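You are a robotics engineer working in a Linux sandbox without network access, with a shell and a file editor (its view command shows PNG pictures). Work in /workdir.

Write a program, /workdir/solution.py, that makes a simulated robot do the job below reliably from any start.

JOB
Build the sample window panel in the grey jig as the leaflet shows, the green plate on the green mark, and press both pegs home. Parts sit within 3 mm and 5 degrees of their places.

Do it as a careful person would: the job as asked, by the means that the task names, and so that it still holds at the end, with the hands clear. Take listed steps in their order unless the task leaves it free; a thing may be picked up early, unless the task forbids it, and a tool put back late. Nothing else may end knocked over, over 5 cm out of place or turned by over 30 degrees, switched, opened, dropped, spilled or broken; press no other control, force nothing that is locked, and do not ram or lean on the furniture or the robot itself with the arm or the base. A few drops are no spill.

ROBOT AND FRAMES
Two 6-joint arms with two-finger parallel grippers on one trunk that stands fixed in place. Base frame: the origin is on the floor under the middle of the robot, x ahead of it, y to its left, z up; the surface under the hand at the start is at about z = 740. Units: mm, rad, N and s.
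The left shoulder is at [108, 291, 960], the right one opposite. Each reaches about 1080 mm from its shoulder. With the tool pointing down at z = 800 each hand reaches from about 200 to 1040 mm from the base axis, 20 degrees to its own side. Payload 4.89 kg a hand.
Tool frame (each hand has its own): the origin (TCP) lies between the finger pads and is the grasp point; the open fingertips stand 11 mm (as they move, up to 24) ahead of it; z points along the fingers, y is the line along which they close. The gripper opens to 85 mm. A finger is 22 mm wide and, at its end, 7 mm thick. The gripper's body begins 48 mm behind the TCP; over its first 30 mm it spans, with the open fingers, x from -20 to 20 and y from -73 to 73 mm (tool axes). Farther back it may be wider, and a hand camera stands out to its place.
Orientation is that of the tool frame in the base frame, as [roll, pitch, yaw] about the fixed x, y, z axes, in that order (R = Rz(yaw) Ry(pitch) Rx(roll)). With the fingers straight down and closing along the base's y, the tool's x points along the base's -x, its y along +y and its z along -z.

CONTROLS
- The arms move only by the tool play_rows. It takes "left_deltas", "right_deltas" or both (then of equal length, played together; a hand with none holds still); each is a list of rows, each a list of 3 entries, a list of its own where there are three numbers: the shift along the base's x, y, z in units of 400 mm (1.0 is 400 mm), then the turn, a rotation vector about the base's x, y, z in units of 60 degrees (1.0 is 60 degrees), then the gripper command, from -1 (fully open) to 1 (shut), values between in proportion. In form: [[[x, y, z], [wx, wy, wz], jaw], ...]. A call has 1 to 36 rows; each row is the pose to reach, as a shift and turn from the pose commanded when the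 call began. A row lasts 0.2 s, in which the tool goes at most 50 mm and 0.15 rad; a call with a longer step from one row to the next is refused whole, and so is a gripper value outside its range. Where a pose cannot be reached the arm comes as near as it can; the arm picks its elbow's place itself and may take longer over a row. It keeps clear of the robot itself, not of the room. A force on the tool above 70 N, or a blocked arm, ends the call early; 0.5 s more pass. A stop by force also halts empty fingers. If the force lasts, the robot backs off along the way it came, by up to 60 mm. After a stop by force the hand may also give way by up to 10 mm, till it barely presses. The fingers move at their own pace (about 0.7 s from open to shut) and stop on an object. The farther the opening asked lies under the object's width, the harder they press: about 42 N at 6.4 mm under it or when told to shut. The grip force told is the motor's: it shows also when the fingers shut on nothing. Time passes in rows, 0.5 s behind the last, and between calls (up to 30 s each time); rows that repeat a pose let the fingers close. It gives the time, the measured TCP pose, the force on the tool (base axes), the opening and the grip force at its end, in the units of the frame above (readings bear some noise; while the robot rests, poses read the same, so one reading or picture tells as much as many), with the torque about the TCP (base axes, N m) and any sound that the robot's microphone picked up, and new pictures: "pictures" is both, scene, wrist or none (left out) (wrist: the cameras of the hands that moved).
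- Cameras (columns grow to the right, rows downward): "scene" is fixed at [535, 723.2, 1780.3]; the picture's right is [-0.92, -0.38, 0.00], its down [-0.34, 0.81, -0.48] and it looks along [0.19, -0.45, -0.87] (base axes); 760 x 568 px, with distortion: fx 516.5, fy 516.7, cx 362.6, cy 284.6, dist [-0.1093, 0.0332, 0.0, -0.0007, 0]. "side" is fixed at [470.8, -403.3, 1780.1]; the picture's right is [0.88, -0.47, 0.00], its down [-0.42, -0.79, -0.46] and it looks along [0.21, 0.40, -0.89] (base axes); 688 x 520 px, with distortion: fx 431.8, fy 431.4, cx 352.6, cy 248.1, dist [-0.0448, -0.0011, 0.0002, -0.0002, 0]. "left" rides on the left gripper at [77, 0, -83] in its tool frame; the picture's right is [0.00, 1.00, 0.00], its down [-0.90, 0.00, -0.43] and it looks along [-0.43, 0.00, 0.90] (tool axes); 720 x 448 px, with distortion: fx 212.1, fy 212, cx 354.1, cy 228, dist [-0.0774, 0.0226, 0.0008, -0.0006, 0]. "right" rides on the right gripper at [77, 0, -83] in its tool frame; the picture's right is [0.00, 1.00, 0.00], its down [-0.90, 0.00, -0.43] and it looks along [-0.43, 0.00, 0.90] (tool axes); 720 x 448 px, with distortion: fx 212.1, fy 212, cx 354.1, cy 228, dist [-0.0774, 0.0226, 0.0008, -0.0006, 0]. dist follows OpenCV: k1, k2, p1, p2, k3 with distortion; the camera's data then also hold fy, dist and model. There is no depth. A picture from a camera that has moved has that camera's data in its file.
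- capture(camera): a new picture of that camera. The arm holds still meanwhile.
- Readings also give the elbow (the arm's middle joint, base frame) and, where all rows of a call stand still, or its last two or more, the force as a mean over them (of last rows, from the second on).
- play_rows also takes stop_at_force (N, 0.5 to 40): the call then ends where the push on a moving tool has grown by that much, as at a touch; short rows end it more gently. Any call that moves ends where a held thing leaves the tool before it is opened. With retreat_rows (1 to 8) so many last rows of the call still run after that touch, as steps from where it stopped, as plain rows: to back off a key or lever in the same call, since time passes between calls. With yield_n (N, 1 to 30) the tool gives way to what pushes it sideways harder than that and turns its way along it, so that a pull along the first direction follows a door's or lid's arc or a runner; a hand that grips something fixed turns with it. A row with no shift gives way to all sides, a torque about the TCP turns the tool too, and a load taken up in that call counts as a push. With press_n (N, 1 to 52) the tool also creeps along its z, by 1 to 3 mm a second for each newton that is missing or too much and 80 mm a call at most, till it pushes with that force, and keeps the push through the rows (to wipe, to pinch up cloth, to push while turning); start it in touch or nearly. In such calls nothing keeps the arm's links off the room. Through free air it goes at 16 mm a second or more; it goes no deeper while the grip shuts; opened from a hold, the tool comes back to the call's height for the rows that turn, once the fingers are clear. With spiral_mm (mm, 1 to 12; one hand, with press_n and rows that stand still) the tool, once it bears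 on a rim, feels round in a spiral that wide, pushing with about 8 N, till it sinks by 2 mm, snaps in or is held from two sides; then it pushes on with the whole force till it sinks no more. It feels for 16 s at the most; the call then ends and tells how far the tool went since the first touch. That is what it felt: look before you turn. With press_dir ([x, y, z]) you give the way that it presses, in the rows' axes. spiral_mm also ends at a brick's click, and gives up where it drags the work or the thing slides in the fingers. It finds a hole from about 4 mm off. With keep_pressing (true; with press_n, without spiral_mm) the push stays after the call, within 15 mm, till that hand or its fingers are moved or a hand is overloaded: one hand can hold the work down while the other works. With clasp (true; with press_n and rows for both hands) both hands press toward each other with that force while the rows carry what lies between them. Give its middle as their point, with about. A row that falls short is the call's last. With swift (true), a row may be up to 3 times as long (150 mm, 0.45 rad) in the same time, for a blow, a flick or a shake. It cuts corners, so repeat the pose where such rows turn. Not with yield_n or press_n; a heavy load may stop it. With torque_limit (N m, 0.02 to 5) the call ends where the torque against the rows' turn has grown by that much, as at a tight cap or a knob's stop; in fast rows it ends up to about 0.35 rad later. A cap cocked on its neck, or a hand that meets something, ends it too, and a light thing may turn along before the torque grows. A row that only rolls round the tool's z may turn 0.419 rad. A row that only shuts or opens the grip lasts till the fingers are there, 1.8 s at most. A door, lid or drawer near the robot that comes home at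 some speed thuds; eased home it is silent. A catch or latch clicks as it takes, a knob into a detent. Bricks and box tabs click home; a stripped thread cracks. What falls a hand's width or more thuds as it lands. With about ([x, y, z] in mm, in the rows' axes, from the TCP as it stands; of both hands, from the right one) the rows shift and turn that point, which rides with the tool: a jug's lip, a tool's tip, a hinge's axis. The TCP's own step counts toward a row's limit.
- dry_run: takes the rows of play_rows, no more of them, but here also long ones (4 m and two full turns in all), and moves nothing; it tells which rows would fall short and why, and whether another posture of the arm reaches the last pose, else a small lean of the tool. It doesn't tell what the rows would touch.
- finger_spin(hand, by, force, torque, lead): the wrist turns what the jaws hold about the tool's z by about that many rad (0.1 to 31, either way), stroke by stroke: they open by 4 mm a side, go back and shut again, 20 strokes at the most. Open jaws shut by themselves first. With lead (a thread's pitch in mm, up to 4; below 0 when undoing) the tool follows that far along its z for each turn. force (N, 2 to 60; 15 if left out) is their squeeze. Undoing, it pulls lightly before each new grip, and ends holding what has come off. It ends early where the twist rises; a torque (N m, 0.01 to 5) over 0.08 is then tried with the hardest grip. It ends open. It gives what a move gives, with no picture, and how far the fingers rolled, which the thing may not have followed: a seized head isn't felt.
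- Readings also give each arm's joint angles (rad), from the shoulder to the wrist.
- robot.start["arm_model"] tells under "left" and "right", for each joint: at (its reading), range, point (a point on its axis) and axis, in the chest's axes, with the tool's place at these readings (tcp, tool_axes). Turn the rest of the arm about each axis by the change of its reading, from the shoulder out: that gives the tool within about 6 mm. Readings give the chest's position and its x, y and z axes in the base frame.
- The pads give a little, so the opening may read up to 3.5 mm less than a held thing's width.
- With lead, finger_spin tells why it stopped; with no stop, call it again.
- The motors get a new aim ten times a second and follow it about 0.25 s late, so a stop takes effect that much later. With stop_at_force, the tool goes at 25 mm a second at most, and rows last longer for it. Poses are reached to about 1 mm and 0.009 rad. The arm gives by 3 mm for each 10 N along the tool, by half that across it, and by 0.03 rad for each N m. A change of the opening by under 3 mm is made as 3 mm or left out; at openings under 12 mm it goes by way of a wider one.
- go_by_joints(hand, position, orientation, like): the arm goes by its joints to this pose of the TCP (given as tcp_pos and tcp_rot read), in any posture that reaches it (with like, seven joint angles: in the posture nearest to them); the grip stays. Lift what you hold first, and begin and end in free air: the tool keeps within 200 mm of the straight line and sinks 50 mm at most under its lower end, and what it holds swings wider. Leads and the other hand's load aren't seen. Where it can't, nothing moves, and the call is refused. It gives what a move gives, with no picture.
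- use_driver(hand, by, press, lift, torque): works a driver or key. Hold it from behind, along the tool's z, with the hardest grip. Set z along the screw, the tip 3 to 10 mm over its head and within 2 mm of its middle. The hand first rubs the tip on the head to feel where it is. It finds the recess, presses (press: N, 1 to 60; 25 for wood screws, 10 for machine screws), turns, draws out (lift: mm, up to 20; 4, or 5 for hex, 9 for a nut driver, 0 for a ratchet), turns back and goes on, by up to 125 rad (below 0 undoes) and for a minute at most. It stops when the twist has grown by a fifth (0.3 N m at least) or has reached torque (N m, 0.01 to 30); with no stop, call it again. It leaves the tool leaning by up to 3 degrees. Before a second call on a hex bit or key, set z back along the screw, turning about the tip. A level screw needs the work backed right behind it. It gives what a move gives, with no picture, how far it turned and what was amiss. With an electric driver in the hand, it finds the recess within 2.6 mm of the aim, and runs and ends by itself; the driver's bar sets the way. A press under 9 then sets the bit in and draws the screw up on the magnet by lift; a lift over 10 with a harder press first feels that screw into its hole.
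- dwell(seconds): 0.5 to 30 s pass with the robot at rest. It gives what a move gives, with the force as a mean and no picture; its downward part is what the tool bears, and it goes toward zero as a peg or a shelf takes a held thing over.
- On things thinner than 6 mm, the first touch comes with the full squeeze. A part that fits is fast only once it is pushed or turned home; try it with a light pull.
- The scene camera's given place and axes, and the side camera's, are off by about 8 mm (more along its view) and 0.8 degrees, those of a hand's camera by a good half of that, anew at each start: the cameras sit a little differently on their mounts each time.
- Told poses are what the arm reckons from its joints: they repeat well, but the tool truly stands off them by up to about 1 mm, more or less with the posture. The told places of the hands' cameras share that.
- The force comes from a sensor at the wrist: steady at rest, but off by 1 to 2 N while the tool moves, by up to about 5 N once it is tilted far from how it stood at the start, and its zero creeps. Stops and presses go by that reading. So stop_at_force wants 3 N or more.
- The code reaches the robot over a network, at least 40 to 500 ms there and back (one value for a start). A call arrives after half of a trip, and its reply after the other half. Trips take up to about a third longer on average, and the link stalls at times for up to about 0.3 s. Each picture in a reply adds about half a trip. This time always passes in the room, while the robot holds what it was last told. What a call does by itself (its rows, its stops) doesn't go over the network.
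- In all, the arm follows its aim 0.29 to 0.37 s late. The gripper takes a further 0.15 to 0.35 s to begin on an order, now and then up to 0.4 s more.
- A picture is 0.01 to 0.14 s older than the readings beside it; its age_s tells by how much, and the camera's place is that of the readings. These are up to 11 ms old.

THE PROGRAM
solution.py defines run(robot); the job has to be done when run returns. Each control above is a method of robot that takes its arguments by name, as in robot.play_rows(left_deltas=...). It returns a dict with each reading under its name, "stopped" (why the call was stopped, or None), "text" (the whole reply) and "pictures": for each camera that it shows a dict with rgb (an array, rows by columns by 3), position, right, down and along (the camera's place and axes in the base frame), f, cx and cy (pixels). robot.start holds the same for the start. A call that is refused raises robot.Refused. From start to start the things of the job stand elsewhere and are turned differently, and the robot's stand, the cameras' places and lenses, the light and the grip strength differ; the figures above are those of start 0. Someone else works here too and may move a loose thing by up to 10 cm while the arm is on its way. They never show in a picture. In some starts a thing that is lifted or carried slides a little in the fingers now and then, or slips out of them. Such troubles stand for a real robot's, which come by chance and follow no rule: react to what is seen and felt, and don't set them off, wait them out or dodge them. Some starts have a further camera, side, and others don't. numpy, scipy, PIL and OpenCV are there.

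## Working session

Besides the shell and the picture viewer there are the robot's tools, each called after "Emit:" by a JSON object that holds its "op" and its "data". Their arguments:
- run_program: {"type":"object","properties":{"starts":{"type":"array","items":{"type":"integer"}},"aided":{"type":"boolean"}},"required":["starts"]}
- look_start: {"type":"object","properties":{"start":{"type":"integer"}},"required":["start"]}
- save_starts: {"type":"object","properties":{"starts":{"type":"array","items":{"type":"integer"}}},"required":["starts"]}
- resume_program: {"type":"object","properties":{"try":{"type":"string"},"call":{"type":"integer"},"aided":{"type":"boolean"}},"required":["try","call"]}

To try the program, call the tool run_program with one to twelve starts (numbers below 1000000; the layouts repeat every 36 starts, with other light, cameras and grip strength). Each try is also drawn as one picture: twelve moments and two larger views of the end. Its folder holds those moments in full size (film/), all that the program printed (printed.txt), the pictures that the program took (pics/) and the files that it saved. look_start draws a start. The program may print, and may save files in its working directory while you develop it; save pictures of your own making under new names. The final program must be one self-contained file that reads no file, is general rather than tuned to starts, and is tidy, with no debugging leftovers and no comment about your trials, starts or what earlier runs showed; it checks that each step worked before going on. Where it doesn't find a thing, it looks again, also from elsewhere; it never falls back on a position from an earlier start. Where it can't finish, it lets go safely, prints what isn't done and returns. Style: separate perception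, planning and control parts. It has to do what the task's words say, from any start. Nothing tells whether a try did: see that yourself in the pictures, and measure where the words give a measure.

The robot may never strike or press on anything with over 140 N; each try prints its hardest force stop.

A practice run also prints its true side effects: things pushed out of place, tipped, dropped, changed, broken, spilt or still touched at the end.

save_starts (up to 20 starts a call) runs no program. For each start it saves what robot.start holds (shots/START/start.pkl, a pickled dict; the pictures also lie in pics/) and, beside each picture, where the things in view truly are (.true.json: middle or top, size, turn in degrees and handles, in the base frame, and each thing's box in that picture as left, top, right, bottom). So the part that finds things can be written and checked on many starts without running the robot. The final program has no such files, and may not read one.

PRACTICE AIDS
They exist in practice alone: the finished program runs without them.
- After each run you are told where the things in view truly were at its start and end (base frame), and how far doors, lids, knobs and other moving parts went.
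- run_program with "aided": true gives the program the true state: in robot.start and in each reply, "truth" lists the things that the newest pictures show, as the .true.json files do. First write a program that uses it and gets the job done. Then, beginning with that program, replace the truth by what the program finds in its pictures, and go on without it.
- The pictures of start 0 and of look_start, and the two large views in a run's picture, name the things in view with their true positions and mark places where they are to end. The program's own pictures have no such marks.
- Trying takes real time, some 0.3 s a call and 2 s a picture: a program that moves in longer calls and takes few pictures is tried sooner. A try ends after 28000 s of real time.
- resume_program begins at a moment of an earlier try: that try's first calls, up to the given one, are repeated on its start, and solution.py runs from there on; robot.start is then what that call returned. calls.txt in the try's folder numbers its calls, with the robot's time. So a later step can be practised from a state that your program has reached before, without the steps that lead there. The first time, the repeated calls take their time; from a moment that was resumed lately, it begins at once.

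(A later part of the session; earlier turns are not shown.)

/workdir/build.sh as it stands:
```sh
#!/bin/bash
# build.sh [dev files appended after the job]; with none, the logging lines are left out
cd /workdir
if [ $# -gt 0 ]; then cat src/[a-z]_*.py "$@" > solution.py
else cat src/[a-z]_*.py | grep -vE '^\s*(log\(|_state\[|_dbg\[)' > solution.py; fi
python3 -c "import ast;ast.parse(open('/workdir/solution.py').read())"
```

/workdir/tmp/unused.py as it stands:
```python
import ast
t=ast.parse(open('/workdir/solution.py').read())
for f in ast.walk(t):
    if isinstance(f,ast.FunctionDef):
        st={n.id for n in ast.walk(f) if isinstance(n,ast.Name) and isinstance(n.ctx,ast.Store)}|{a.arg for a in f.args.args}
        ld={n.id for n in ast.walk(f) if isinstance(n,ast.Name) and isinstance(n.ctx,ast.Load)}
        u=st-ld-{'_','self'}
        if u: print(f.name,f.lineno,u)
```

Emit:
{"op": "run_program", "data": {"starts": [20,25]}}

```text
start 20: the program ran to its end; ended at 269 s after 131 calls; force stops 0; side effects: none; picture: runs/033_start20/film.png
truly, at the start (base frame, mm): sole plate middle [645.0, 502.0, 771.0], turned -180.0 degrees; head plate middle [629.0, 649.0, 771.0], turned 123.0 degrees; wall stud middle [712.0, 362.0, 771.0], turned 3.0 degrees; window trimmer middle [890.0, 244.0, 771.0], turned -93.0 degrees; insulation block middle [616.0, -451.0, 770.0], turned 56.0 degrees; wall stud middle [649.0, 435.0, 771.0], turned 2.0 degrees; window trimmer middle [875.0, -21.0, 771.0], turned -83.0 degrees; insulation block middle [776.0, -438.0, 770.0], turned 156.0 degrees; sheathing board middle [725.0, -220.0, 776.0], turned 0.0 degrees; oak peg middle [988.0, 455.0, 749.0], turned -38.0 degrees; oak peg middle [788.0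, 573.0, 749.0], turned -49.0 degrees
truly, at the end (base frame, mm): sole plate middle [680.0, 270.0, 789.0], turned 180.0 degrees; head plate middle [679.0, -52.0, 789.0], turned 0.0 degrees; wall stud middle [712.0, 362.0, 771.0], turned 3.0 degrees; window trimmer middle [890.0, 244.0, 771.0], turned -93.0 degrees; insulation block middle [616.0, -451.0, 770.0], turned 56.0 degrees; wall stud middle [649.0, 435.0, 771.0], turned 2.0 degrees; window trimmer middle [875.0, -21.0, 771.0], turned -83.0 degrees; insulation block middle [776.0, -438.0, 770.0], turned 156.0 degrees; sheathing board middle [725.0, -220.0, 776.0], turned 0.0 degrees; oak peg middle [988.0, 455.0, 749.0], turned -38.0 degrees; oak peg middle [786.0, 572.0, 749.0], turned -100.0 degrees
Setback: the right camera could not be fitted to the jig
Setback: the left camera could not be fitted to the jig
The panel is built.

start 25: the program ran to its end; ended at 282 s after 134 calls; force stops 0; side effects: none; picture: runs/033_start25/film.png
truly, at the start (base frame, mm): sole plate middle [580.0, 493.0, 771.0], turned -173.0 degrees; head plate middle [754.0, 626.0, 771.0], turned 17.0 degrees; wall stud middle [640.0, 353.0, 771.0], turned -175.0 degrees; window trimmer middle [924.0, 154.0, 771.0], turned -118.0 degrees; insulation block middle [686.0, -460.0, 770.0], turned -27.0 degrees; wall stud middle [757.0, 423.0, 771.0], turned 0.0 degrees; window trimmer middle [906.0, -10.0, 771.0], turned -89.0 degrees; insulation block middle [852.0, -438.0, 770.0], turned 39.0 degrees; sheathing board middle [775.0, -220.0, 776.0], turned 0.0 degrees; oak peg middle [767.0, 512.0, 749.0], turned -6.0 degrees; oak peg middle [1028.0, 478.0, 749.0], turned 103.0 degrees
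truly, at the end (base frame, mm): sole plate middle [730.0, 270.0, 789.0], turned 180.0 degrees; head plate middle [730.0, -52.0, 789.0], turned 0.0 degrees; wall stud middle [640.0, 353.0, 771.0], turned -175.0 degrees; window trimmer middle [924.0, 154.0, 771.0], turned -118.0 degrees; insulation block middle [686.0, -460.0, 770.0], turned -27.0 degrees; wall stud middle [757.0, 423.0, 771.0], turned 0.0 degrees; window trimmer middle [906.0, -10.0, 771.0], turned -89.0 degrees; insulation block middle [852.0, -438.0, 770.0], turned 39.0 degrees; sheathing board middle [775.0, -220.0, 776.0], turned 0.0 degrees; oak peg middle [767.0, 512.0, 749.0], turned -6.0 degrees; oak peg middle [1028.0, 478.0, 749.0], turned 103.0 degrees
Setback: the right camera could not be fitted to the jig
Setback: the left camera could not be fitted to the jig
The panel is built.
```

```bash
cd /workdir && ./build.sh && python3 tmp/lint.py && python3 tmp/unused.py; cp solution.py tmp/solution_run034.py; rm -rf tmp/src_run034; cp -r src tmp/src_run034; md5sum solution.py
```

```text
undefined {}
unknown attrs {'arm': 1917, 'goal': 1922, 'final': 2185, 'face': 1407, 'width': 1432, 'grasp': 1883, 'SIDEWAYS': 602, 'cost': 1402, 'GRAIN_STEPS': 612, 'start': 1444, '_replace': 2203}
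unused ['run']
long lines 0 lines 2435
2ac46482bb78aa2d77c265559efebeba  solution.py
```

Emit:
{"op": "run_program", "data": {"starts": [117,126,127,128,129,130,131,132,133,134,135,136]}}

```text
start 117: the program ran to its end; ended at 1017 s after 434 calls; force stops 0; side effects: none; picture: runs/034_start117/film.png
truly, at the start (base frame, mm): sole plate middle [1027.0, 392.0, 771.0], turned 119.0 degrees; head plate middle [607.0, 332.0, 771.0], turned -179.0 degrees; wall stud middle [666.0, 194.0, 771.0], turned -175.0 degrees; window trimmer middle [890.0, 72.0, 771.0], turned -78.0 degrees; insulation block middle [816.0, -629.0, 770.0], turned -100.0 degrees; wall stud middle [663.0, 274.0, 771.0], turned 0.0 degrees; window trimmer middle [865.0, -159.0, 771.0], turned -88.0 degrees; insulation block middle [658.0, -551.0, 770.0], turned -113.0 degrees; sheathing board middle [725.0, -370.0, 776.0], turned 0.0 degrees; oak peg middle [893.0, 269.0, 749.0], turned 17.0 degrees; oak peg middle [821.0, 360.0, 749.0], turned 110.0 degrees
truly, at the end (base frame, mm): sole plate middle [680.0, 120.0, 789.0], turned -180.0 degrees; head plate middle [680.0, -202.0, 789.0], turned 0.0 degrees; wall stud middle [761.0, -41.0, 789.0], turned 90.0 degrees; window trimmer middle [680.0, 34.0, 789.0], turned -180.0 degrees; insulation block middle [680.0, 77.0, 788.0], turned 90.0 degrees; wall stud middle [599.0, -41.0, 789.0], turned -90.0 degrees; window trimmer middle [680.0, -116.0, 789.0], turned 0.0 degrees; insulation block middle [680.0, -158.0, 788.0], turned -90.0 degrees; sheathing board middle [681.0, -40.0, 825.0], turned 90.0 degrees; oak peg middle [680.0, 120.0, 823.0], turned -50.0 degrees; oak peg middle [680.0, -202.0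, 823.0], turned 70.0 degrees
The panel is built.

start 126: the program ran to its end; ended at 1018 s after 464 calls; force stops 0; side effects: none; picture: runs/034_start126/film.png
truly, at the start (base frame, mm): sole plate middle [701.0, 525.0, 771.0], turned 179.0 degrees; head plate middle [727.0, 621.0, 771.0], turned -165.0 degrees; wall stud middle [638.0, 359.0, 771.0], turned -4.0 degrees; window trimmer middle [976.0, 173.0, 771.0], turned -56.0 degrees; insulation block middle [612.0, -440.0, 770.0], turned 81.0 degrees; wall stud middle [709.0, 437.0, 771.0], turned 3.0 degrees; window trimmer middle [990.0, -4.0, 771.0], turned -96.0 degrees; insulation block middle [928.0, -423.0, 770.0], turned 174.0 degrees; sheathing board middle [825.0, -220.0, 776.0], turned 0.0 degrees; oak peg middle [936.0, 371.0, 749.0], turned 27.0 degrees; oak peg middle [871.0, 357.0, 749.0], turned 87.0 degrees
truly, at the end (base frame, mm): sole plate middle [781.0, 271.0, 789.0], turned -180.0 degrees; head plate middle [781.0, -52.0, 789.0], turned 0.0 degrees; wall stud middle [862.0, 110.0, 789.0], turned 90.0 degrees; window trimmer middle [780.0, 185.0, 789.0], turned 0.0 degrees; insulation block middle [781.0, -9.0, 788.0], turned 90.0 degrees; wall stud middle [699.0, 110.0, 789.0], turned -90.0 degrees; window trimmer middle [781.0, 36.0, 789.0], turned -180.0 degrees; insulation block middle [780.0, 228.0, 788.0], turned 90.0 degrees; sheathing board middle [781.0, 109.0, 825.0], turned -90.0 degrees; oak peg middle [781.0, 271.0, 823.0], turned 82.0 degrees; oak peg middle [781.0, -52.0, 822.0], turned 119.0 degrees
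The panel is built.

start 127: the program ran to its end; ended at 1150 s after 476 calls; force stops 0; side effects: none; picture: runs/034_start127/film.png
truly, at the start (base frame, mm): sole plate middle [551.0, 554.0, 771.0], turned 176.0 degrees; head plate middle [571.0, 685.0, 771.0], turned 146.0 degrees; wall stud middle [903.0, 504.0, 771.0], turned 88.0 degrees; window trimmer middle [879.0, 211.0, 771.0], turned -95.0 degrees; insulation block middle [430.0, -327.0, 770.0], turned 53.0 degrees; wall stud middle [700.0, 468.0, 771.0], turned 170.0 degrees; window trimmer middle [904.0, 37.0, 771.0], turned -95.0 degrees; insulation block middle [894.0, -326.0, 770.0], turned 86.0 degrees; sheathing board middle [725.0, -170.0, 776.0], turned 0.0 degrees; oak peg middle [1044.0, 444.0, 749.0], turned 101.0 degrees; oak peg middle [879.0, 713.0, 749.0], turned 125.0 degrees
truly, at the end (base frame, mm): sole plate middle [681.0, 321.0, 789.0], turned 180.0 degrees; head plate middle [680.0, -1.0, 789.0], turned 0.0 degrees; wall stud middle [599.0, 160.0, 789.0], turned -90.0 degrees; window trimmer middle [681.0, 85.0, 789.0], turned -180.0 degrees; insulation block middle [680.0, 278.0, 788.0], turned -90.0 degrees; wall stud middle [762.0, 160.0, 789.0], turned 90.0 degrees; window trimmer middle [680.0, 235.0, 789.0], turned -180.0 degrees; insulation block middle [679.0, 42.0, 788.0], turned 90.0 degrees; sheathing board middle [681.0, 161.0, 825.0], turned -90.0 degrees; oak peg middle [681.0, -1.0, 822.0], turned 108.0 degrees; oak peg middle [681.0, 321.0, 823.0], turned 115.0 degrees
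Setback: the insulation block has slipped out of the fingers
The panel is built.

start 128: the program ran to its end; ended at 947 s after 418 calls; force stops 0; side effects: none; picture: runs/034_start128/film.png
truly, at the start (base frame, mm): sole plate middle [645.0, 502.0, 771.0], turned -180.0 degrees; head plate middle [629.0, 649.0, 771.0], turned 123.0 degrees; wall stud middle [712.0, 362.0, 771.0], turned 3.0 degrees; window trimmer middle [890.0, 244.0, 771.0], turned -93.0 degrees; insulation block middle [616.0, -451.0, 770.0], turned 56.0 degrees; wall stud middle [649.0, 435.0, 771.0], turned 2.0 degrees; window trimmer middle [875.0, -21.0, 771.0], turned -83.0 degrees; insulation block middle [776.0, -438.0, 770.0], turned 156.0 degrees; sheathing board middle [725.0, -220.0, 776.0], turned 0.0 degrees; oak peg middle [988.0, 455.0, 749.0], turned -38.0 degrees; oak peg middle [788.0, 573.0, 749.0], turned -49.0 degrees
truly, at the end (base frame, mm): sole plate middle [680.0, 271.0, 789.0], turned 180.0 degrees; head plate middle [679.0, -51.0, 789.0], turned 0.0 degrees; wall stud middle [761.0, 109.0, 789.0], turned 90.0 degrees; window trimmer middle [680.0, 184.0, 789.0], turned 180.0 degrees; insulation block middle [681.0, 228.0, 788.0], turned -90.0 degrees; wall stud middle [599.0, 109.0, 789.0], turned -90.0 degrees; window trimmer middle [680.0, 34.0, 789.0], turned 0.0 degrees; insulation block middle [680.0, -9.0, 788.0], turned -90.0 degrees; sheathing board middle [680.0, 110.0, 825.0], turned 90.0 degrees; oak peg middle [680.0, 271.0, 823.0], turned 13.0 degrees; oak peg middle [680.0, -51.0, 822.0], turned -131.0 degrees
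The panel is built.

start 129: the program ran to its end; ended at 1137 s after 461 calls; force stops 0; side effects: none; picture: runs/034_start129/film.png
truly, at the start (base frame, mm): sole plate middle [724.0, 408.0, 771.0], turned -179.0 degrees; head plate middle [672.0, 494.0, 771.0], turned 170.0 degrees; wall stud middle [756.0, 258.0, 771.0], turned -5.0 degrees; window trimmer middle [957.0, 295.0, 771.0], turned -84.0 degrees; insulation block middle [685.0, -533.0, 770.0], turned -55.0 degrees; wall stud middle [765.0, 336.0, 771.0], turned 1.0 degrees; window trimmer middle [942.0, -15.0, 771.0], turned -92.0 degrees; insulation block middle [845.0, -472.0, 770.0], turned -84.0 degrees; sheathing board middle [775.0, -320.0, 776.0], turned 0.0 degrees; oak peg middle [962.0, 156.0, 749.0], turned 129.0 degrees; oak peg middle [938.0, 555.0, 749.0], turned 98.0 degrees
truly, at the end (base frame, mm): sole plate middle [730.0, 170.0, 789.0], turned 180.0 degrees; head plate middle [731.0, -152.0, 789.0], turned 0.0 degrees; wall stud middle [811.0, 9.0, 789.0], turned 90.0 degrees; window trimmer middle [730.0, 83.0, 789.0], turned 180.0 degrees; insulation block middle [730.0, -110.0, 788.0], turned -90.0 degrees; wall stud middle [649.0, 9.0, 789.0], turned -90.0 degrees; window trimmer middle [730.0, -66.0, 789.0], turned 180.0 degrees; insulation block middle [729.0, 127.0, 788.0], turned -90.0 degrees; sheathing board middle [730.0, 9.0, 825.0], turned 90.0 degrees; oak peg middle [731.0, -152.0, 822.0], turned 102.0 degrees; oak peg middle [730.0, 170.0, 823.0], turned 141.0 degrees
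The panel is built.

start 130: the program ran to its end; ended at 1111 s after 490 calls; force stops 0; side effects: none; picture: runs/034_start130/film.png
truly, at the start (base frame, mm): sole plate middle [723.0, 537.0, 771.0], turned 178.0 degrees; head plate middle [746.0, 674.0, 771.0], turned 146.0 degrees; wall stud middle [770.0, 410.0, 771.0], turned 1.0 degrees; window trimmer middle [915.0, 260.0, 771.0], turned -88.0 degrees; insulation block middle [537.0, -396.0, 770.0], turned 168.0 degrees; wall stud middle [750.0, 472.0, 771.0], turned 178.0 degrees; window trimmer middle [949.0, 69.0, 771.0], turned -84.0 degrees; insulation block middle [887.0, -370.0, 770.0], turned -9.0 degrees; sheathing board middle [775.0, -170.0, 776.0], turned 0.0 degrees; oak peg middle [918.0, 648.0, 749.0], turned 21.0 degrees; oak peg middle [1088.0, 535.0, 749.0], turned -141.0 degrees
truly, at the end (base frame, mm): sole plate middle [730.0, 321.0, 789.0], turned 180.0 degrees; head plate middle [731.0, -1.0, 789.0], turned 0.0 degrees; wall stud middle [649.0, 159.0, 789.0], turned -90.0 degrees; window trimmer middle [731.0, 85.0, 789.0], turned -180.0 degrees; insulation block middle [731.0, 42.0, 788.0], turned -90.0 degrees; wall stud middle [812.0, 160.0, 789.0], turned 90.0 degrees; window trimmer middle [730.0, 234.0, 789.0], turned 0.0 degrees; insulation block middle [730.0, 278.0, 788.0], turned -90.0 degrees; sheathing board middle [730.0, 160.0, 825.0], turned -90.0 degrees; oak peg middle [731.0, -1.0, 823.0], turned -86.0 degrees; oak peg middle [730.0, 321.0, 822.0], turned -160.0 degrees
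Setback: the sole plate is not where it was
Setback: the stud met no wall
The panel is built.

start 131: the program ran to its end; ended at 1210 s after 480 calls; force stops 0; side effects: none; picture: runs/034_start131/film.png
truly, at the start (base frame, mm): sole plate middle [652.0, 544.0, 771.0], turned -174.0 degrees; head plate middle [675.0, 620.0, 771.0], turned -179.0 degrees; wall stud middle [688.0, 436.0, 771.0], turned 2.0 degrees; window trimmer middle [893.0, 238.0, 771.0], turned 89.0 degrees; insulation block middle [907.0, -352.0, 770.0], turned 71.0 degrees; wall stud middle [970.0, 618.0, 771.0], turned -80.0 degrees; window trimmer middle [884.0, 17.0, 771.0], turned -98.0 degrees; insulation block middle [697.0, -353.0, 770.0], turned -96.0 degrees; sheathing board middle [725.0, -170.0, 776.0], turned 0.0 degrees; oak peg middle [566.0, 723.0, 749.0], turned 93.0 degrees; oak peg middle [893.0, 441.0, 749.0], turned -7.0 degrees
truly, at the end (base frame, mm): sole plate middle [681.0, 320.0, 789.0], turned 180.0 degrees; head plate middle [681.0, -2.0, 789.0], turned 0.0 degrees; wall stud middle [599.0, 160.0, 789.0], turned -90.0 degrees; window trimmer middle [680.0, 85.0, 789.0], turned 0.0 degrees; insulation block middle [681.0, 41.0, 788.0], turned 90.0 degrees; wall stud middle [762.0, 160.0, 789.0], turned 90.0 degrees; window trimmer middle [680.0, 235.0, 789.0], turned 180.0 degrees; insulation block middle [680.0, 278.0, 788.0], turned 90.0 degrees; sheathing board middle [681.0, 159.0, 825.0], turned -90.0 degrees; oak peg middle [681.0, 320.0, 823.0], turned 135.0 degrees; oak peg middle [681.0, -2.0, 822.0], turned -96.0 degrees
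Setback: the stud met no wall
Setback: the insulation block is not where it was
The panel is built.

start 132: the program ran to its end; ended at 1025 s after 413 calls; force stops 0; side effects: none; picture: runs/034_start132/film.png
truly, at the start (base frame, mm): sole plate middle [581.0, 501.0, 771.0], turned 177.0 degrees; head plate middle [655.0, 579.0, 771.0], turned -180.0 degrees; wall stud middle [706.0, 351.0, 771.0], turned 0.0 degrees; window trimmer middle [910.0, 419.0, 771.0], turned -4.0 degrees; insulation block middle [636.0, -453.0, 770.0], turned 100.0 degrees; wall stud middle [636.0, 430.0, 771.0], turned 2.0 degrees; window trimmer middle [879.0, -32.0, 771.0], turned -73.0 degrees; insulation block middle [935.0, -438.0, 770.0], turned 149.0 degrees; sheathing board middle [725.0, -220.0, 776.0], turned 0.0 degrees; oak peg middle [784.0, 507.0, 749.0], turned 57.0 degrees; oak peg middle [710.0, 648.0, 749.0], turned -85.0 degrees
truly, at the end (base frame, mm): sole plate middle [681.0, 270.0, 789.0], turned 180.0 degrees; head plate middle [680.0, -52.0, 789.0], turned 0.0 degrees; wall stud middle [599.0, 109.0, 789.0], turned -90.0 degrees; window trimmer middle [680.0, 183.0, 789.0], turned 180.0 degrees; insulation block middle [681.0, -9.0, 788.0], turned 90.0 degrees; wall stud middle [762.0, 109.0, 789.0], turned 90.0 degrees; window trimmer middle [680.0, 34.0, 789.0], turned 0.0 degrees; insulation block middle [681.0, 227.0, 788.0], turned 91.0 degrees; sheathing board middle [680.0, 110.0, 825.0], turned 90.0 degrees; oak peg middle [681.0, 270.0, 823.0], turned -22.0 degrees; oak peg middle [680.0, -52.0, 822.0], turned -162.0 degrees
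The panel is built.

start 133: the program ran to its end; ended at 1139 s after 516 calls; force stops 0; side effects: none; picture: runs/034_start133/film.png
truly, at the start (base frame, mm): sole plate middle [580.0, 493.0, 771.0], turned -173.0 degrees; head plate middle [754.0, 626.0, 771.0], turned 17.0 degrees; wall stud middle [640.0, 353.0, 771.0], turned -175.0 degrees; window trimmer middle [924.0, 154.0, 771.0], turned -118.0 degrees; insulation block middle [686.0, -460.0, 770.0], turned -27.0 degrees; wall stud middle [757.0, 423.0, 771.0], turned 0.0 degrees; window trimmer middle [906.0, -10.0, 771.0], turned -89.0 degrees; insulation block middle [852.0, -438.0, 770.0], turned 39.0 degrees; sheathing board middle [775.0, -220.0, 776.0], turned 0.0 degrees; oak peg middle [767.0, 512.0, 749.0], turned -6.0 degrees; oak peg middle [1028.0, 478.0, 749.0], turned 103.0 degrees
truly, at the end (base frame, mm): sole plate middle [730.0, 271.0, 789.0], turned -180.0 degrees; head plate middle [730.0, -52.0, 789.0], turned 0.0 degrees; wall stud middle [811.0, 109.0, 789.0], turned 90.0 degrees; window trimmer middle [730.0, 183.0, 789.0], turned 180.0 degrees; insulation block middle [729.0, 227.0, 788.0], turned -90.0 degrees; wall stud middle [648.0, 109.0, 789.0], turned -90.0 degrees; window trimmer middle [730.0, 34.0, 789.0], turned 180.0 degrees; insulation block middle [729.0, -9.0, 788.0], turned 90.0 degrees; sheathing board middle [729.0, 110.0, 825.0], turned -90.0 degrees; oak peg middle [730.0, 271.0, 823.0], turned 27.0 degrees; oak peg middle [730.0, -52.0, 823.0], turned 108.0 degrees
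Setback: the stud met no wall
Setback: the trimmer has caught
Setback: the trimmer does not go in as it is held
Setback: the insulation block has been moved
Setback: the insulation block is not where it was
The panel is built.

start 134: the program ran to its end; ended at 1078 s after 431 calls; force stops 0; side effects: none; picture: runs/034_start134/film.png
truly, at the start (base frame, mm): sole plate middle [521.0, 548.0, 771.0], turned 175.0 degrees; head plate middle [563.0, 656.0, 771.0], turned -176.0 degrees; wall stud middle [609.0, 414.0, 771.0], turned -1.0 degrees; window trimmer middle [900.0, 472.0, 771.0], turned -177.0 degrees; insulation block middle [488.0, -389.0, 770.0], turned -134.0 degrees; wall stud middle [659.0, 481.0, 771.0], turned 0.0 degrees; window trimmer middle [840.0, 56.0, 771.0], turned -92.0 degrees; insulation block middle [667.0, -356.0, 770.0], turned -150.0 degrees; sheathing board middle [675.0, -170.0, 776.0], turned 0.0 degrees; oak peg middle [705.0, 547.0, 749.0], turned 101.0 degrees; oak peg middle [875.0, 652.0, 749.0], turned -41.0 degrees
truly, at the end (base frame, mm): sole plate middle [630.0, 321.0, 789.0], turned -180.0 degrees; head plate middle [630.0, -2.0, 789.0], turned 0.0 degrees; wall stud middle [711.0, 159.0, 789.0], turned 90.0 degrees; window trimmer middle [630.0, 234.0, 789.0], turned -180.0 degrees; insulation block middle [630.0, 276.0, 788.0], turned 91.0 degrees; wall stud middle [548.0, 159.0, 789.0], turned -90.0 degrees; window trimmer middle [630.0, 84.0, 789.0], turned 180.0 degrees; insulation block middle [630.0, 41.0, 788.0], turned -90.0 degrees; sheathing board middle [630.0, 160.0, 825.0], turned 90.0 degrees; oak peg middle [630.0, 321.0, 823.0], turned 70.0 degrees; oak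 peg middle [630.0, -2.0, 823.0], turned -138.0 degrees
The panel is built.

start 135: the program ran to its end; ended at 1059 s after 452 calls; force stops 0; side effects: none; picture: runs/034_start135/film.png
truly, at the start (base frame, mm): sole plate middle [625.0, 500.0, 771.0], turned 179.0 degrees; head plate middle [525.0, 604.0, 771.0], turned 22.0 degrees; wall stud middle [636.0, 350.0, 771.0], turned -1.0 degrees; window trimmer middle [835.0, 202.0, 771.0], turned -99.0 degrees; insulation block middle [477.0, -399.0, 770.0], turned 102.0 degrees; wall stud middle [608.0, 431.0, 771.0], turned -4.0 degrees; window trimmer middle [819.0, 41.0, 771.0], turned -95.0 degrees; insulation block middle [748.0, -394.0, 770.0], turned 112.0 degrees; sheathing board middle [675.0, -220.0, 776.0], turned 0.0 degrees; oak peg middle [766.0, 655.0, 749.0], turned 146.0 degrees; oak peg middle [904.0, 601.0, 749.0], turned 137.0 degrees
truly, at the end (base frame, mm): sole plate middle [630.0, 271.0, 789.0], turned 180.0 degrees; head plate middle [631.0, -52.0, 789.0], turned 0.0 degrees; wall stud middle [711.0, 109.0, 789.0], turned 90.0 degrees; window trimmer middle [630.0, 184.0, 789.0], turned 180.0 degrees; insulation block middle [630.0, -9.0, 788.0], turned 90.0 degrees; wall stud middle [549.0, 109.0, 789.0], turned -90.0 degrees; window trimmer middle [630.0, 34.0, 789.0], turned 180.0 degrees; insulation block middle [631.0, 228.0, 788.0], turned 90.0 degrees; sheathing board middle [631.0, 110.0, 825.0], turned 90.0 degrees; oak peg middle [630.0, 271.0, 823.0], turned 142.0 degrees; oak peg middle [631.0, -52.0, 822.0], turned 108.0 degrees
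The panel is built.

start 136: the program ran to its end; ended at 1112 s after 506 calls; force stops 0; side effects: none; picture: runs/034_start136/film.png
truly, at the start (base frame, mm): sole plate middle [712.0, 460.0, 771.0], turned 177.0 degrees; head plate middle [995.0, 589.0, 771.0], turned 179.0 degrees; wall stud middle [755.0, 303.0, 771.0], turned 0.0 degrees; window trimmer middle [939.0, 175.0, 771.0], turned -87.0 degrees; insulation block middle [673.0, -471.0, 770.0], turned -102.0 degrees; wall stud middle [687.0, 366.0, 771.0], turned 0.0 degrees; window trimmer middle [930.0, -34.0, 771.0], turned -84.0 degrees; insulation block middle [848.0, -486.0, 770.0], turned -116.0 degrees; sheathing board middle [775.0, -270.0, 776.0], turned 0.0 degrees; oak peg middle [1090.0, 370.0, 749.0], turned 57.0 degrees; oak peg middle [747.0, 577.0, 749.0], turned -108.0 degrees
truly, at the end (base frame, mm): sole plate middle [730.0, 220.0, 789.0], turned 180.0 degrees; head plate middle [731.0, -102.0, 789.0], turned 0.0 degrees; wall stud middle [811.0, 59.0, 789.0], turned 90.0 degrees; window trimmer middle [730.0, 134.0, 789.0], turned 180.0 degrees; insulation block middle [730.0, -59.0, 788.0], turned -91.0 degrees; wall stud middle [649.0, 60.0, 789.0], turned -90.0 degrees; window trimmer middle [730.0, -15.0, 789.0], turned 0.0 degrees; insulation block middle [729.0, 178.0, 788.0], turned -90.0 degrees; sheathing board middle [731.0, 59.0, 825.0], turned 90.0 degrees; oak peg middle [731.0, -102.0, 822.0], turned 81.0 degrees; oak peg middle [730.0, 220.0, 823.0], turned -138.0 degrees
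Setback: the sole plate is not where it was
Setback: the insulation block has slipped out of the fingers
The panel is built.
```

View /workdir/runs/034_start133/film.png

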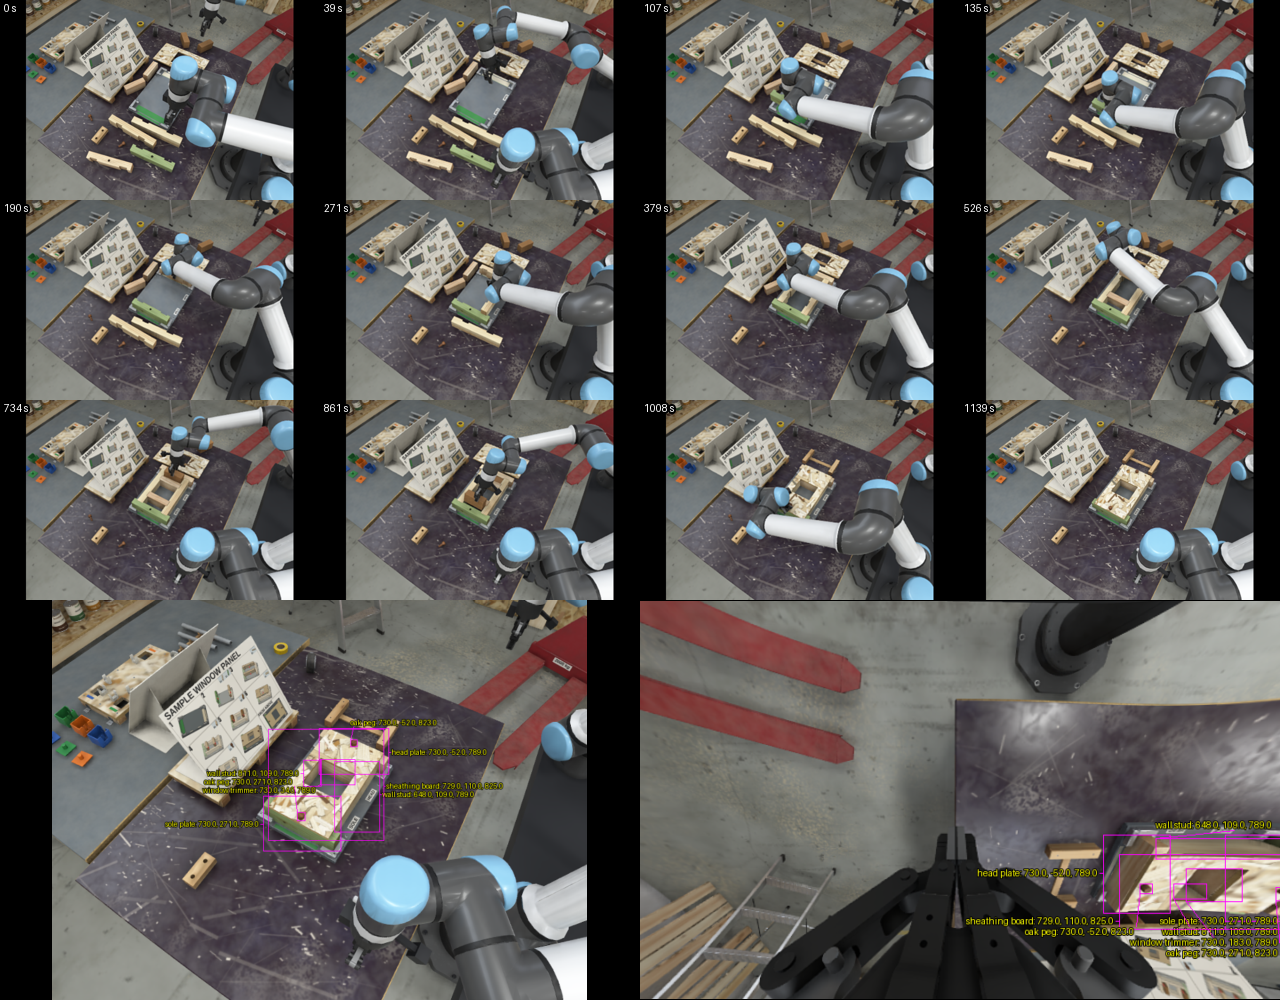

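```bash
cd /workdir; ls runs/034_start133; md5sum solution.py; df -h /workdir | tail -1
```

```text
calls.txt
film
film.png
pics
printed.txt
solution.py
2ac46482bb78aa2d77c265559efebeba  solution.py
/dev/vda        252G   11G   71G  13% /
```

Emit:
{"op": "run_program", "data": {"starts": [3600,3601,3602,3603,3604,3605,3606,3607,3608,3610,3611,3612]}}

```text
start 3600: the program ran to its end; ended at 1039 s after 468 calls; force stops 0; side effects: none; picture: runs/035_start3600/film.png
truly, at the start (base frame, mm): sole plate middle [740.0, 550.0, 771.0], turned -177.0 degrees; head plate middle [732.0, 628.0, 771.0], turned 180.0 degrees; wall stud middle [728.0, 411.0, 771.0], turned -4.0 degrees; window trimmer middle [939.0, 326.0, 771.0], turned -97.0 degrees; insulation block middle [601.0, -357.0, 770.0], turned -48.0 degrees; wall stud middle [743.0, 478.0, 771.0], turned 1.0 degrees; window trimmer middle [931.0, 137.0, 771.0], turned -70.0 degrees; insulation block middle [877.0, -382.0, 770.0], turned 111.0 degrees; sheathing board middle [775.0, -170.0, 776.0], turned 0.0 degrees; oak peg middle [812.0, 697.0, 749.0], turned 45.0 degrees; oak peg middle [864.0, 680.0, 749.0], turned -168.0 degrees
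truly, at the end (base frame, mm): sole plate middle [731.0, 321.0, 789.0], turned -180.0 degrees; head plate middle [731.0, -1.0, 789.0], turned 0.0 degrees; wall stud middle [812.0, 160.0, 789.0], turned 90.0 degrees; window trimmer middle [730.0, 85.0, 789.0], turned -180.0 degrees; insulation block middle [731.0, 42.0, 788.0], turned -89.0 degrees; wall stud middle [649.0, 159.0, 789.0], turned -90.0 degrees; window trimmer middle [730.0, 235.0, 789.0], turned 1.0 degrees; insulation block middle [730.0, 278.0, 788.0], turned 90.0 degrees; sheathing board middle [731.0, 160.0, 825.0], turned -90.0 degrees; oak peg middle [731.0, 321.0, 823.0], turned 80.0 degrees; oak peg middle [731.0, -1.0, 823.0], turned 107.0 degrees
Setback: the stud met no wall
The panel is built.

start 3601: the program ran to its end; ended at 1074 s after 467 calls; force stops 0; side effects: none; picture: runs/035_start3601/film.png
truly, at the start (base frame, mm): sole plate middle [625.0, 500.0, 771.0], turned 179.0 degrees; head plate middle [601.0, 571.0, 771.0], turned 174.0 degrees; wall stud middle [547.0, 356.0, 771.0], turned 180.0 degrees; window trimmer middle [889.0, 428.0, 771.0], turned 86.0 degrees; insulation block middle [467.0, -416.0, 770.0], turned -115.0 degrees; wall stud middle [642.0, 432.0, 771.0], turned -177.0 degrees; window trimmer middle [832.0, 10.0, 771.0], turned -103.0 degrees; insulation block middle [645.0, -436.0, 770.0], turned -89.0 degrees; sheathing board middle [675.0, -220.0, 776.0], turned 0.0 degrees; oak peg middle [889.0, 606.0, 749.0], turned 46.0 degrees; oak peg middle [618.0, 676.0, 749.0], turned 35.0 degrees
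truly, at the end (base frame, mm): sole plate middle [630.0, 270.0, 789.0], turned 180.0 degrees; head plate middle [630.0, -52.0, 789.0], turned 0.0 degrees; wall stud middle [549.0, 109.0, 789.0], turned -90.0 degrees; window trimmer middle [630.0, 34.0, 789.0], turned 0.0 degrees; insulation block middle [630.0, 227.0, 788.0], turned -90.0 degrees; wall stud middle [711.0, 109.0, 789.0], turned 90.0 degrees; window trimmer middle [630.0, 183.0, 789.0], turned -180.0 degrees; insulation block middle [630.0, -9.0, 788.0], turned -90.0 degrees; sheathing board middle [630.0, 110.0, 825.0], turned 90.0 degrees; oak peg middle [630.0, -52.0, 822.0], turned 29.0 degrees; oak peg middle [630.0, 270.0, 823.0], turned -80.0 degrees
Setback: the head plate has slipped out of the fingers
Setback: the stud has slipped out of the fingers
The panel is built.

start 3602: the program ran to its end; ended at 1117 s after 466 calls; force stops 0; side effects: none; picture: runs/035_start3602/film.png
truly, at the start (base frame, mm): sole plate middle [742.0, 447.0, 771.0], turned 176.0 degrees; head plate middle [750.0, 519.0, 771.0], turned 177.0 degrees; wall stud middle [1003.0, 462.0, 771.0], turned 71.0 degrees; window trimmer middle [920.0, 144.0, 771.0], turned -93.0 degrees; insulation block middle [697.0, -488.0, 770.0], turned 5.0 degrees; wall stud middle [739.0, 346.0, 771.0], turned 10.0 degrees; window trimmer middle [919.0, -37.0, 771.0], turned -91.0 degrees; insulation block middle [948.0, -471.0, 770.0], turned 118.0 degrees; sheathing board middle [775.0, -270.0, 776.0], turned 0.0 degrees; oak peg middle [665.0, 575.0, 749.0], turned 38.0 degrees; oak peg middle [772.0, 619.0, 749.0], turned -163.0 degrees
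truly, at the end (base frame, mm): sole plate middle [730.0, 220.0, 789.0], turned -180.0 degrees; head plate middle [730.0, -101.0, 789.0], turned 0.0 degrees; wall stud middle [811.0, 59.0, 789.0], turned 90.0 degrees; window trimmer middle [730.0, 134.0, 789.0], turned 180.0 degrees; wall stud middle [649.0, 60.0, 789.0], turned -90.0 degrees; window trimmer middle [730.0, -15.0, 789.0], turned 0.0 degrees; insulation block middle [730.0, 178.0, 788.0], turned 90.0 degrees; sheathing board middle [730.0, 60.0, 825.0], turned 90.0 degrees; oak peg middle [730.0, 220.0, 823.0], turned -52.0 degrees; oak peg middle [730.0, -101.0, 822.0], turned 136.0 degrees
Setback: the stud is not where it was
The panel is built.

start 3603: the program ran to its end; ended at 1351 s after 542 calls; force stops 0; side effects: none; picture: runs/035_start3603/film.png
truly, at the start (base frame, mm): sole plate middle [677.0, 347.0, 771.0], turned 179.0 degrees; head plate middle [624.0, 424.0, 771.0], turned 172.0 degrees; wall stud middle [637.0, 217.0, 771.0], turned 178.0 degrees; window trimmer middle [872.0, 70.0, 771.0], turned -92.0 degrees; insulation block middle [483.0, -505.0, 770.0], turned -23.0 degrees; wall stud middle [767.0, 288.0, 771.0], turned -180.0 degrees; window trimmer middle [874.0, -132.0, 771.0], turned -95.0 degrees; insulation block middle [802.0, -557.0, 770.0], turned -26.0 degrees; sheathing board middle [725.0, -370.0, 776.0], turned 0.0 degrees; oak peg middle [840.0, 493.0, 749.0], turned 53.0 degrees; oak peg middle [874.0, 219.0, 749.0], turned -152.0 degrees
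truly, at the end (base frame, mm): sole plate middle [681.0, 121.0, 789.0], turned 180.0 degrees; head plate middle [680.0, -201.0, 789.0], turned 0.0 degrees; wall stud middle [762.0, -40.0, 789.0], turned 90.0 degrees; window trimmer middle [680.0, 35.0, 789.0], turned -180.0 degrees; insulation block middle [680.0, -158.0, 788.0], turned 90.0 degrees; wall stud middle [599.0, -40.0, 789.0], turned -90.0 degrees; window trimmer middle [681.0, -115.0, 789.0], turned -180.0 degrees; insulation block middle [680.0, 78.0, 788.0], turned -90.0 degrees; sheathing board middle [681.0, -40.0, 825.0], turned 90.0 degrees; oak peg middle [681.0, 121.0, 823.0], turned 105.0 degrees; oak peg middle [681.0, -201.0, 822.0], turned -161.0 degrees
Setback: the sole plate has slipped out of the fingers
Setback: the fingers met something at the sole plate
Setback: the insulation block has slipped out of the fingers
The panel is built.

start 3604: the program ran to its end; ended at 1002 s after 447 calls; force stops 0; side effects: none; picture: runs/035_start3604/film.png
truly, at the start (base frame, mm): sole plate middle [665.0, 439.0, 771.0], turned -179.0 degrees; head plate middle [850.0, 603.0, 771.0], turned -2.0 degrees; wall stud middle [692.0, 300.0, 771.0], turned -2.0 degrees; window trimmer middle [881.0, 166.0, 771.0], turned -97.0 degrees; insulation block middle [522.0, -463.0, 770.0], turned 120.0 degrees; wall stud middle [651.0, 372.0, 771.0], turned -3.0 degrees; window trimmer middle [876.0, -52.0, 771.0], turned 77.0 degrees; insulation block middle [737.0, -489.0, 770.0], turned -177.0 degrees; sheathing board middle [725.0, -270.0, 776.0], turned 0.0 degrees; oak peg middle [548.0, 508.0, 749.0], turned -24.0 degrees; oak peg middle [928.0, 340.0, 749.0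], turned 131.0 degrees
truly, at the end (base frame, mm): sole plate middle [681.0, 221.0, 789.0], turned 180.0 degrees; head plate middle [680.0, -102.0, 789.0], turned 0.0 degrees; wall stud middle [762.0, 59.0, 789.0], turned 90.0 degrees; window trimmer middle [680.0, 134.0, 789.0], turned 180.0 degrees; insulation block middle [679.0, -58.0, 788.0], turned 91.0 degrees; wall stud middle [599.0, 59.0, 789.0], turned -90.0 degrees; window trimmer middle [680.0, -16.0, 789.0], turned 0.0 degrees; insulation block middle [681.0, 176.0, 788.0], turned -90.0 degrees; sheathing board middle [681.0, 59.0, 825.0], turned 90.0 degrees; oak peg middle [680.0, -102.0, 823.0], turned -130.0 degrees; oak peg middle [681.0, 221.0, 823.0], turned 138.0 degrees
The panel is built.

start 3605: the program ran to its end; ended at 989 s after 421 calls; force stops 0; side effects: none; picture: runs/035_start3605/film.png
truly, at the start (base frame, mm): sole plate middle [991.0, 533.0, 771.0], turned -135.0 degrees; head plate middle [509.0, 639.0, 771.0], turned -176.0 degrees; wall stud middle [691.0, 350.0, 771.0], turned 0.0 degrees; window trimmer middle [890.0, 173.0, 771.0], turned 96.0 degrees; insulation block middle [510.0, -395.0, 770.0], turned 52.0 degrees; wall stud middle [602.0, 427.0, 771.0], turned 5.0 degrees; window trimmer middle [876.0, -26.0, 771.0], turned -105.0 degrees; insulation block middle [803.0, -415.0, 770.0], turned 38.0 degrees; sheathing board middle [725.0, -220.0, 776.0], turned 0.0 degrees; oak peg middle [758.0, 655.0, 749.0], turned 118.0 degrees; oak peg middle [746.0, 505.0, 749.0], turned 46.0 degrees
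truly, at the end (base frame, mm): sole plate middle [681.0, 270.0, 789.0], turned 180.0 degrees; head plate middle [681.0, -51.0, 789.0], turned 0.0 degrees; wall stud middle [599.0, 109.0, 789.0], turned -90.0 degrees; window trimmer middle [681.0, 184.0, 789.0], turned 0.0 degrees; insulation block middle [681.0, 227.0, 788.0], turned -90.0 degrees; wall stud middle [762.0, 109.0, 789.0], turned 90.0 degrees; window trimmer middle [681.0, 34.0, 789.0], turned 180.0 degrees; insulation block middle [680.0, -8.0, 788.0], turned 90.0 degrees; sheathing board middle [681.0, 110.0, 825.0], turned 90.0 degrees; oak peg middle [681.0, -52.0, 822.0], turned 107.0 degrees; oak peg middle [681.0, 270.0, 823.0], turned 23.0 degrees
The panel is built.

start 3606: the program ran to its end; ended at 1094 s after 459 calls; force stops 0; side effects: none; picture: runs/035_start3606/film.png
truly, at the start (base frame, mm): sole plate middle [563.0, 415.0, 771.0], turned -175.0 degrees; head plate middle [549.0, 559.0, 771.0], turned 31.0 degrees; wall stud middle [633.0, 257.0, 771.0], turned 2.0 degrees; window trimmer middle [843.0, 215.0, 771.0], turned -106.0 degrees; insulation block middle [440.0, -528.0, 770.0], turned -39.0 degrees; wall stud middle [619.0, 337.0, 771.0], turned -1.0 degrees; window trimmer middle [820.0, -87.0, 771.0], turned -65.0 degrees; insulation block middle [806.0, -494.0, 770.0], turned 77.0 degrees; sheathing board middle [675.0, -320.0, 776.0], turned 0.0 degrees; oak peg middle [942.0, 370.0, 749.0], turned -173.0 degrees; oak peg middle [838.0, 516.0, 749.0], turned 95.0 degrees
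truly, at the end (base frame, mm): sole plate middle [630.0, 171.0, 789.0], turned 180.0 degrees; head plate middle [631.0, -152.0, 789.0], turned 0.0 degrees; wall stud middle [549.0, 9.0, 789.0], turned -90.0 degrees; window trimmer middle [630.0, 84.0, 789.0], turned 180.0 degrees; insulation block middle [631.0, -108.0, 788.0], turned 90.0 degrees; wall stud middle [711.0, 9.0, 789.0], turned 90.0 degrees; window trimmer middle [630.0, -66.0, 789.0], turned 0.0 degrees; insulation block middle [631.0, 128.0, 788.0], turned 90.0 degrees; sheathing board middle [631.0, 9.0, 825.0], turned 90.0 degrees; oak peg middle [631.0, -152.0, 823.0], turned 110.0 degrees; oak peg middle [630.0, 171.0, 823.0], turned 138.0 degrees
The panel is built.

start 3607: the program ran to its end; ended at 1188 s after 528 calls; force stops 0; side effects: none; picture: runs/035_start3607/film.png
truly, at the start (base frame, mm): sole plate middle [666.0, 446.0, 771.0], turned -154.0 degrees; head plate middle [997.0, 376.0, 771.0], turned 75.0 degrees; wall stud middle [705.0, 260.0, 771.0], turned -1.0 degrees; window trimmer middle [882.0, 63.0, 771.0], turned 74.0 degrees; insulation block middle [636.0, -491.0, 770.0], turned -110.0 degrees; wall stud middle [707.0, 579.0, 771.0], turned -172.0 degrees; window trimmer middle [874.0, -128.0, 771.0], turned -114.0 degrees; insulation block middle [798.0, -529.0, 770.0], turned -157.0 degrees; sheathing board middle [725.0, -320.0, 776.0], turned 0.0 degrees; oak peg middle [683.0, 320.0, 749.0], turned -29.0 degrees; oak peg middle [888.0, 283.0, 749.0], turned 164.0 degrees
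truly, at the end (base frame, mm): sole plate middle [680.0, 171.0, 789.0], turned 180.0 degrees; head plate middle [680.0, -151.0, 789.0], turned 0.0 degrees; wall stud middle [599.0, 10.0, 789.0], turned -90.0 degrees; window trimmer middle [680.0, 84.0, 789.0], turned 0.0 degrees; insulation block middle [680.0, -108.0, 788.0], turned -90.0 degrees; wall stud middle [761.0, 10.0, 789.0], turned 90.0 degrees; window trimmer middle [680.0, -65.0, 789.0], turned 180.0 degrees; insulation block middle [680.0, 128.0, 788.0], turned -90.0 degrees; sheathing board middle [680.0, 11.0, 825.0], turned 90.0 degrees; oak peg middle [680.0, 171.0, 823.0], turned -103.0 degrees; oak peg middle [680.0, -151.0, 823.0], turned -162.0 degrees
Setback: the stud is not where it was
Setback: a stud was not found
Setback: a stud was not found
The panel is built.

start 3608: the program ran to its end; ended at 1062 s after 442 calls; force stops 0; side effects: none; picture: runs/035_start3608/film.png
truly, at the start (base frame, mm): sole plate middle [625.0, 450.0, 771.0], turned 179.0 degrees; head plate middle [582.0, 587.0, 771.0], turned -46.0 degrees; wall stud middle [627.0, 317.0, 771.0], turned 2.0 degrees; window trimmer middle [823.0, 173.0, 771.0], turned 94.0 degrees; insulation block middle [487.0, -448.0, 770.0], turned -108.0 degrees; wall stud middle [587.0, 386.0, 771.0], turned 1.0 degrees; window trimmer middle [846.0, -53.0, 771.0], turned -96.0 degrees; insulation block middle [691.0, -468.0, 770.0], turned 136.0 degrees; sheathing board middle [675.0, -270.0, 776.0], turned 0.0 degrees; oak peg middle [740.0, 541.0, 749.0], turned 78.0 degrees; oak peg middle [855.0, 348.0, 749.0], turned 117.0 degrees
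truly, at the end (base frame, mm): sole plate middle [630.0, 220.0, 789.0], turned 180.0 degrees; head plate middle [631.0, -101.0, 789.0], turned 0.0 degrees; wall stud middle [711.0, 59.0, 789.0], turned 90.0 degrees; window trimmer middle [630.0, 134.0, 789.0], turned 0.0 degrees; insulation block middle [630.0, 177.0, 788.0], turned -91.0 degrees; wall stud middle [549.0, 59.0, 789.0], turned -90.0 degrees; window trimmer middle [630.0, -16.0, 789.0], turned 0.0 degrees; insulation block middle [630.0, -59.0, 788.0], turned 90.0 degrees; sheathing board middle [631.0, 60.0, 825.0], turned 90.0 degrees; oak peg middle [630.0, 220.0, 823.0], turned 11.0 degrees; oak peg middle [631.0, -101.0, 823.0], turned 111.0 degrees
The panel is built.

start 3610: the program ran to its end; ended at 958 s after 428 calls; force stops 0; side effects: none; picture: runs/035_start3610/film.png
truly, at the start (base frame, mm): sole plate middle [645.0, 558.0, 771.0], turned -179.0 degrees; head plate middle [669.0, 653.0, 771.0], turned -173.0 degrees; wall stud middle [726.0, 401.0, 771.0], turned 174.0 degrees; window trimmer middle [928.0, 244.0, 771.0], turned -105.0 degrees; insulation block middle [586.0, -344.0, 770.0], turned 118.0 degrees; wall stud middle [755.0, 480.0, 771.0], turned 1.0 degrees; window trimmer middle [932.0, 45.0, 771.0], turned -104.0 degrees; insulation block middle [793.0, -323.0, 770.0], turned 82.0 degrees; sheathing board middle [775.0, -170.0, 776.0], turned 0.0 degrees; oak peg middle [956.0, 416.0, 749.0], turned 5.0 degrees; oak peg middle [886.0, 668.0, 749.0], turned -122.0 degrees
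truly, at the end (base frame, mm): sole plate middle [731.0, 320.0, 789.0], turned 180.0 degrees; head plate middle [731.0, -2.0, 789.0], turned 0.0 degrees; wall stud middle [811.0, 160.0, 789.0], turned 90.0 degrees; window trimmer middle [731.0, 85.0, 789.0], turned -180.0 degrees; insulation block middle [730.0, 278.0, 788.0], turned 90.0 degrees; wall stud middle [649.0, 159.0, 789.0], turned -90.0 degrees; window trimmer middle [730.0, 234.0, 789.0], turned -180.0 degrees; insulation block middle [730.0, 41.0, 788.0], turned 90.0 degrees; sheathing board middle [731.0, 159.0, 825.0], turned -90.0 degrees; oak peg middle [731.0, 320.0, 823.0], turned -50.0 degrees; oak peg middle [731.0, -2.0, 823.0], turned -146.0 degrees
The panel is built.

start 3611: the program ran to its end; ended at 1023 s after 464 calls; force stops 0; side effects: none; picture: runs/035_start3611/film.png
truly, at the start (base frame, mm): sole plate middle [1046.0, 456.0, 771.0], turned 73.0 degrees; head plate middle [659.0, 505.0, 771.0], turned -1.0 degrees; wall stud middle [838.0, 259.0, 771.0], turned 11.0 degrees; window trimmer middle [925.0, 91.0, 771.0], turned -104.0 degrees; insulation block middle [517.0, -386.0, 770.0], turned -134.0 degrees; wall stud middle [713.0, 351.0, 771.0], turned -3.0 degrees; window trimmer middle [937.0, -127.0, 771.0], turned -85.0 degrees; insulation block middle [726.0, -519.0, 770.0], turned 19.0 degrees; sheathing board middle [775.0, -320.0, 776.0], turned 0.0 degrees; oak peg middle [923.0, 579.0, 749.0], turned 16.0 degrees; oak peg middle [766.0, 437.0, 749.0], turned 70.0 degrees
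truly, at the end (base frame, mm): sole plate middle [730.0, 171.0, 789.0], turned -180.0 degrees; head plate middle [729.0, -152.0, 789.0], turned 0.0 degrees; wall stud middle [811.0, 9.0, 789.0], turned 90.0 degrees; window trimmer middle [729.0, 84.0, 789.0], turned 180.0 degrees; insulation block middle [730.0, 127.0, 788.0], turned -90.0 degrees; wall stud middle [648.0, 9.0, 789.0], turned -90.0 degrees; window trimmer middle [730.0, -66.0, 789.0], turned 0.0 degrees; insulation block middle [731.0, -109.0, 788.0], turned 90.0 degrees; sheathing board middle [730.0, 10.0, 825.0], turned 90.0 degrees; oak peg middle [730.0, 171.0, 823.0], turned 47.0 degrees; oak peg middle [729.0, -152.0, 822.0], turned 69.0 degrees
The panel is built.

start 3612: the program ran to its end; ended at 1104 s after 487 calls; force stops 0; side effects: none; picture: runs/035_start3612/film.png
truly, at the start (base frame, mm): sole plate middle [679.0, 450.0, 771.0], turned -180.0 degrees; head plate middle [703.0, 517.0, 771.0], turned -180.0 degrees; wall stud middle [670.0, 311.0, 771.0], turned 177.0 degrees; window trimmer middle [868.0, 247.0, 771.0], turned -87.0 degrees; insulation block middle [607.0, -490.0, 770.0], turned -99.0 degrees; wall stud middle [701.0, 381.0, 771.0], turned -2.0 degrees; window trimmer middle [887.0, 4.0, 771.0], turned 69.0 degrees; insulation block middle [756.0, -515.0, 770.0], turned 69.0 degrees; sheathing board middle [725.0, -270.0, 776.0], turned 0.0 degrees; oak peg middle [976.0, 466.0, 749.0], turned 80.0 degrees; oak peg middle [813.0, 596.0, 749.0], turned -139.0 degrees
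truly, at the end (base frame, mm): sole plate middle [680.0, 221.0, 789.0], turned -180.0 degrees; head plate middle [679.0, -101.0, 789.0], turned 0.0 degrees; wall stud middle [761.0, 59.0, 789.0], turned 90.0 degrees; window trimmer middle [680.0, 134.0, 789.0], turned 180.0 degrees; insulation block middle [679.0, -58.0, 788.0], turned 90.0 degrees; wall stud middle [599.0, 59.0, 789.0], turned -90.0 degrees; window trimmer middle [680.0, -16.0, 789.0], turned 0.0 degrees; insulation block middle [679.0, 177.0, 788.0], turned 90.0 degrees; sheathing board middle [680.0, 60.0, 825.0], turned 90.0 degrees; oak peg middle [679.0, -101.0, 823.0], turned 96.0 degrees; oak peg middle [680.0, 221.0, 823.0], turned -154.0 degrees
Setback: the head plate is not where it was
The panel is built.
```

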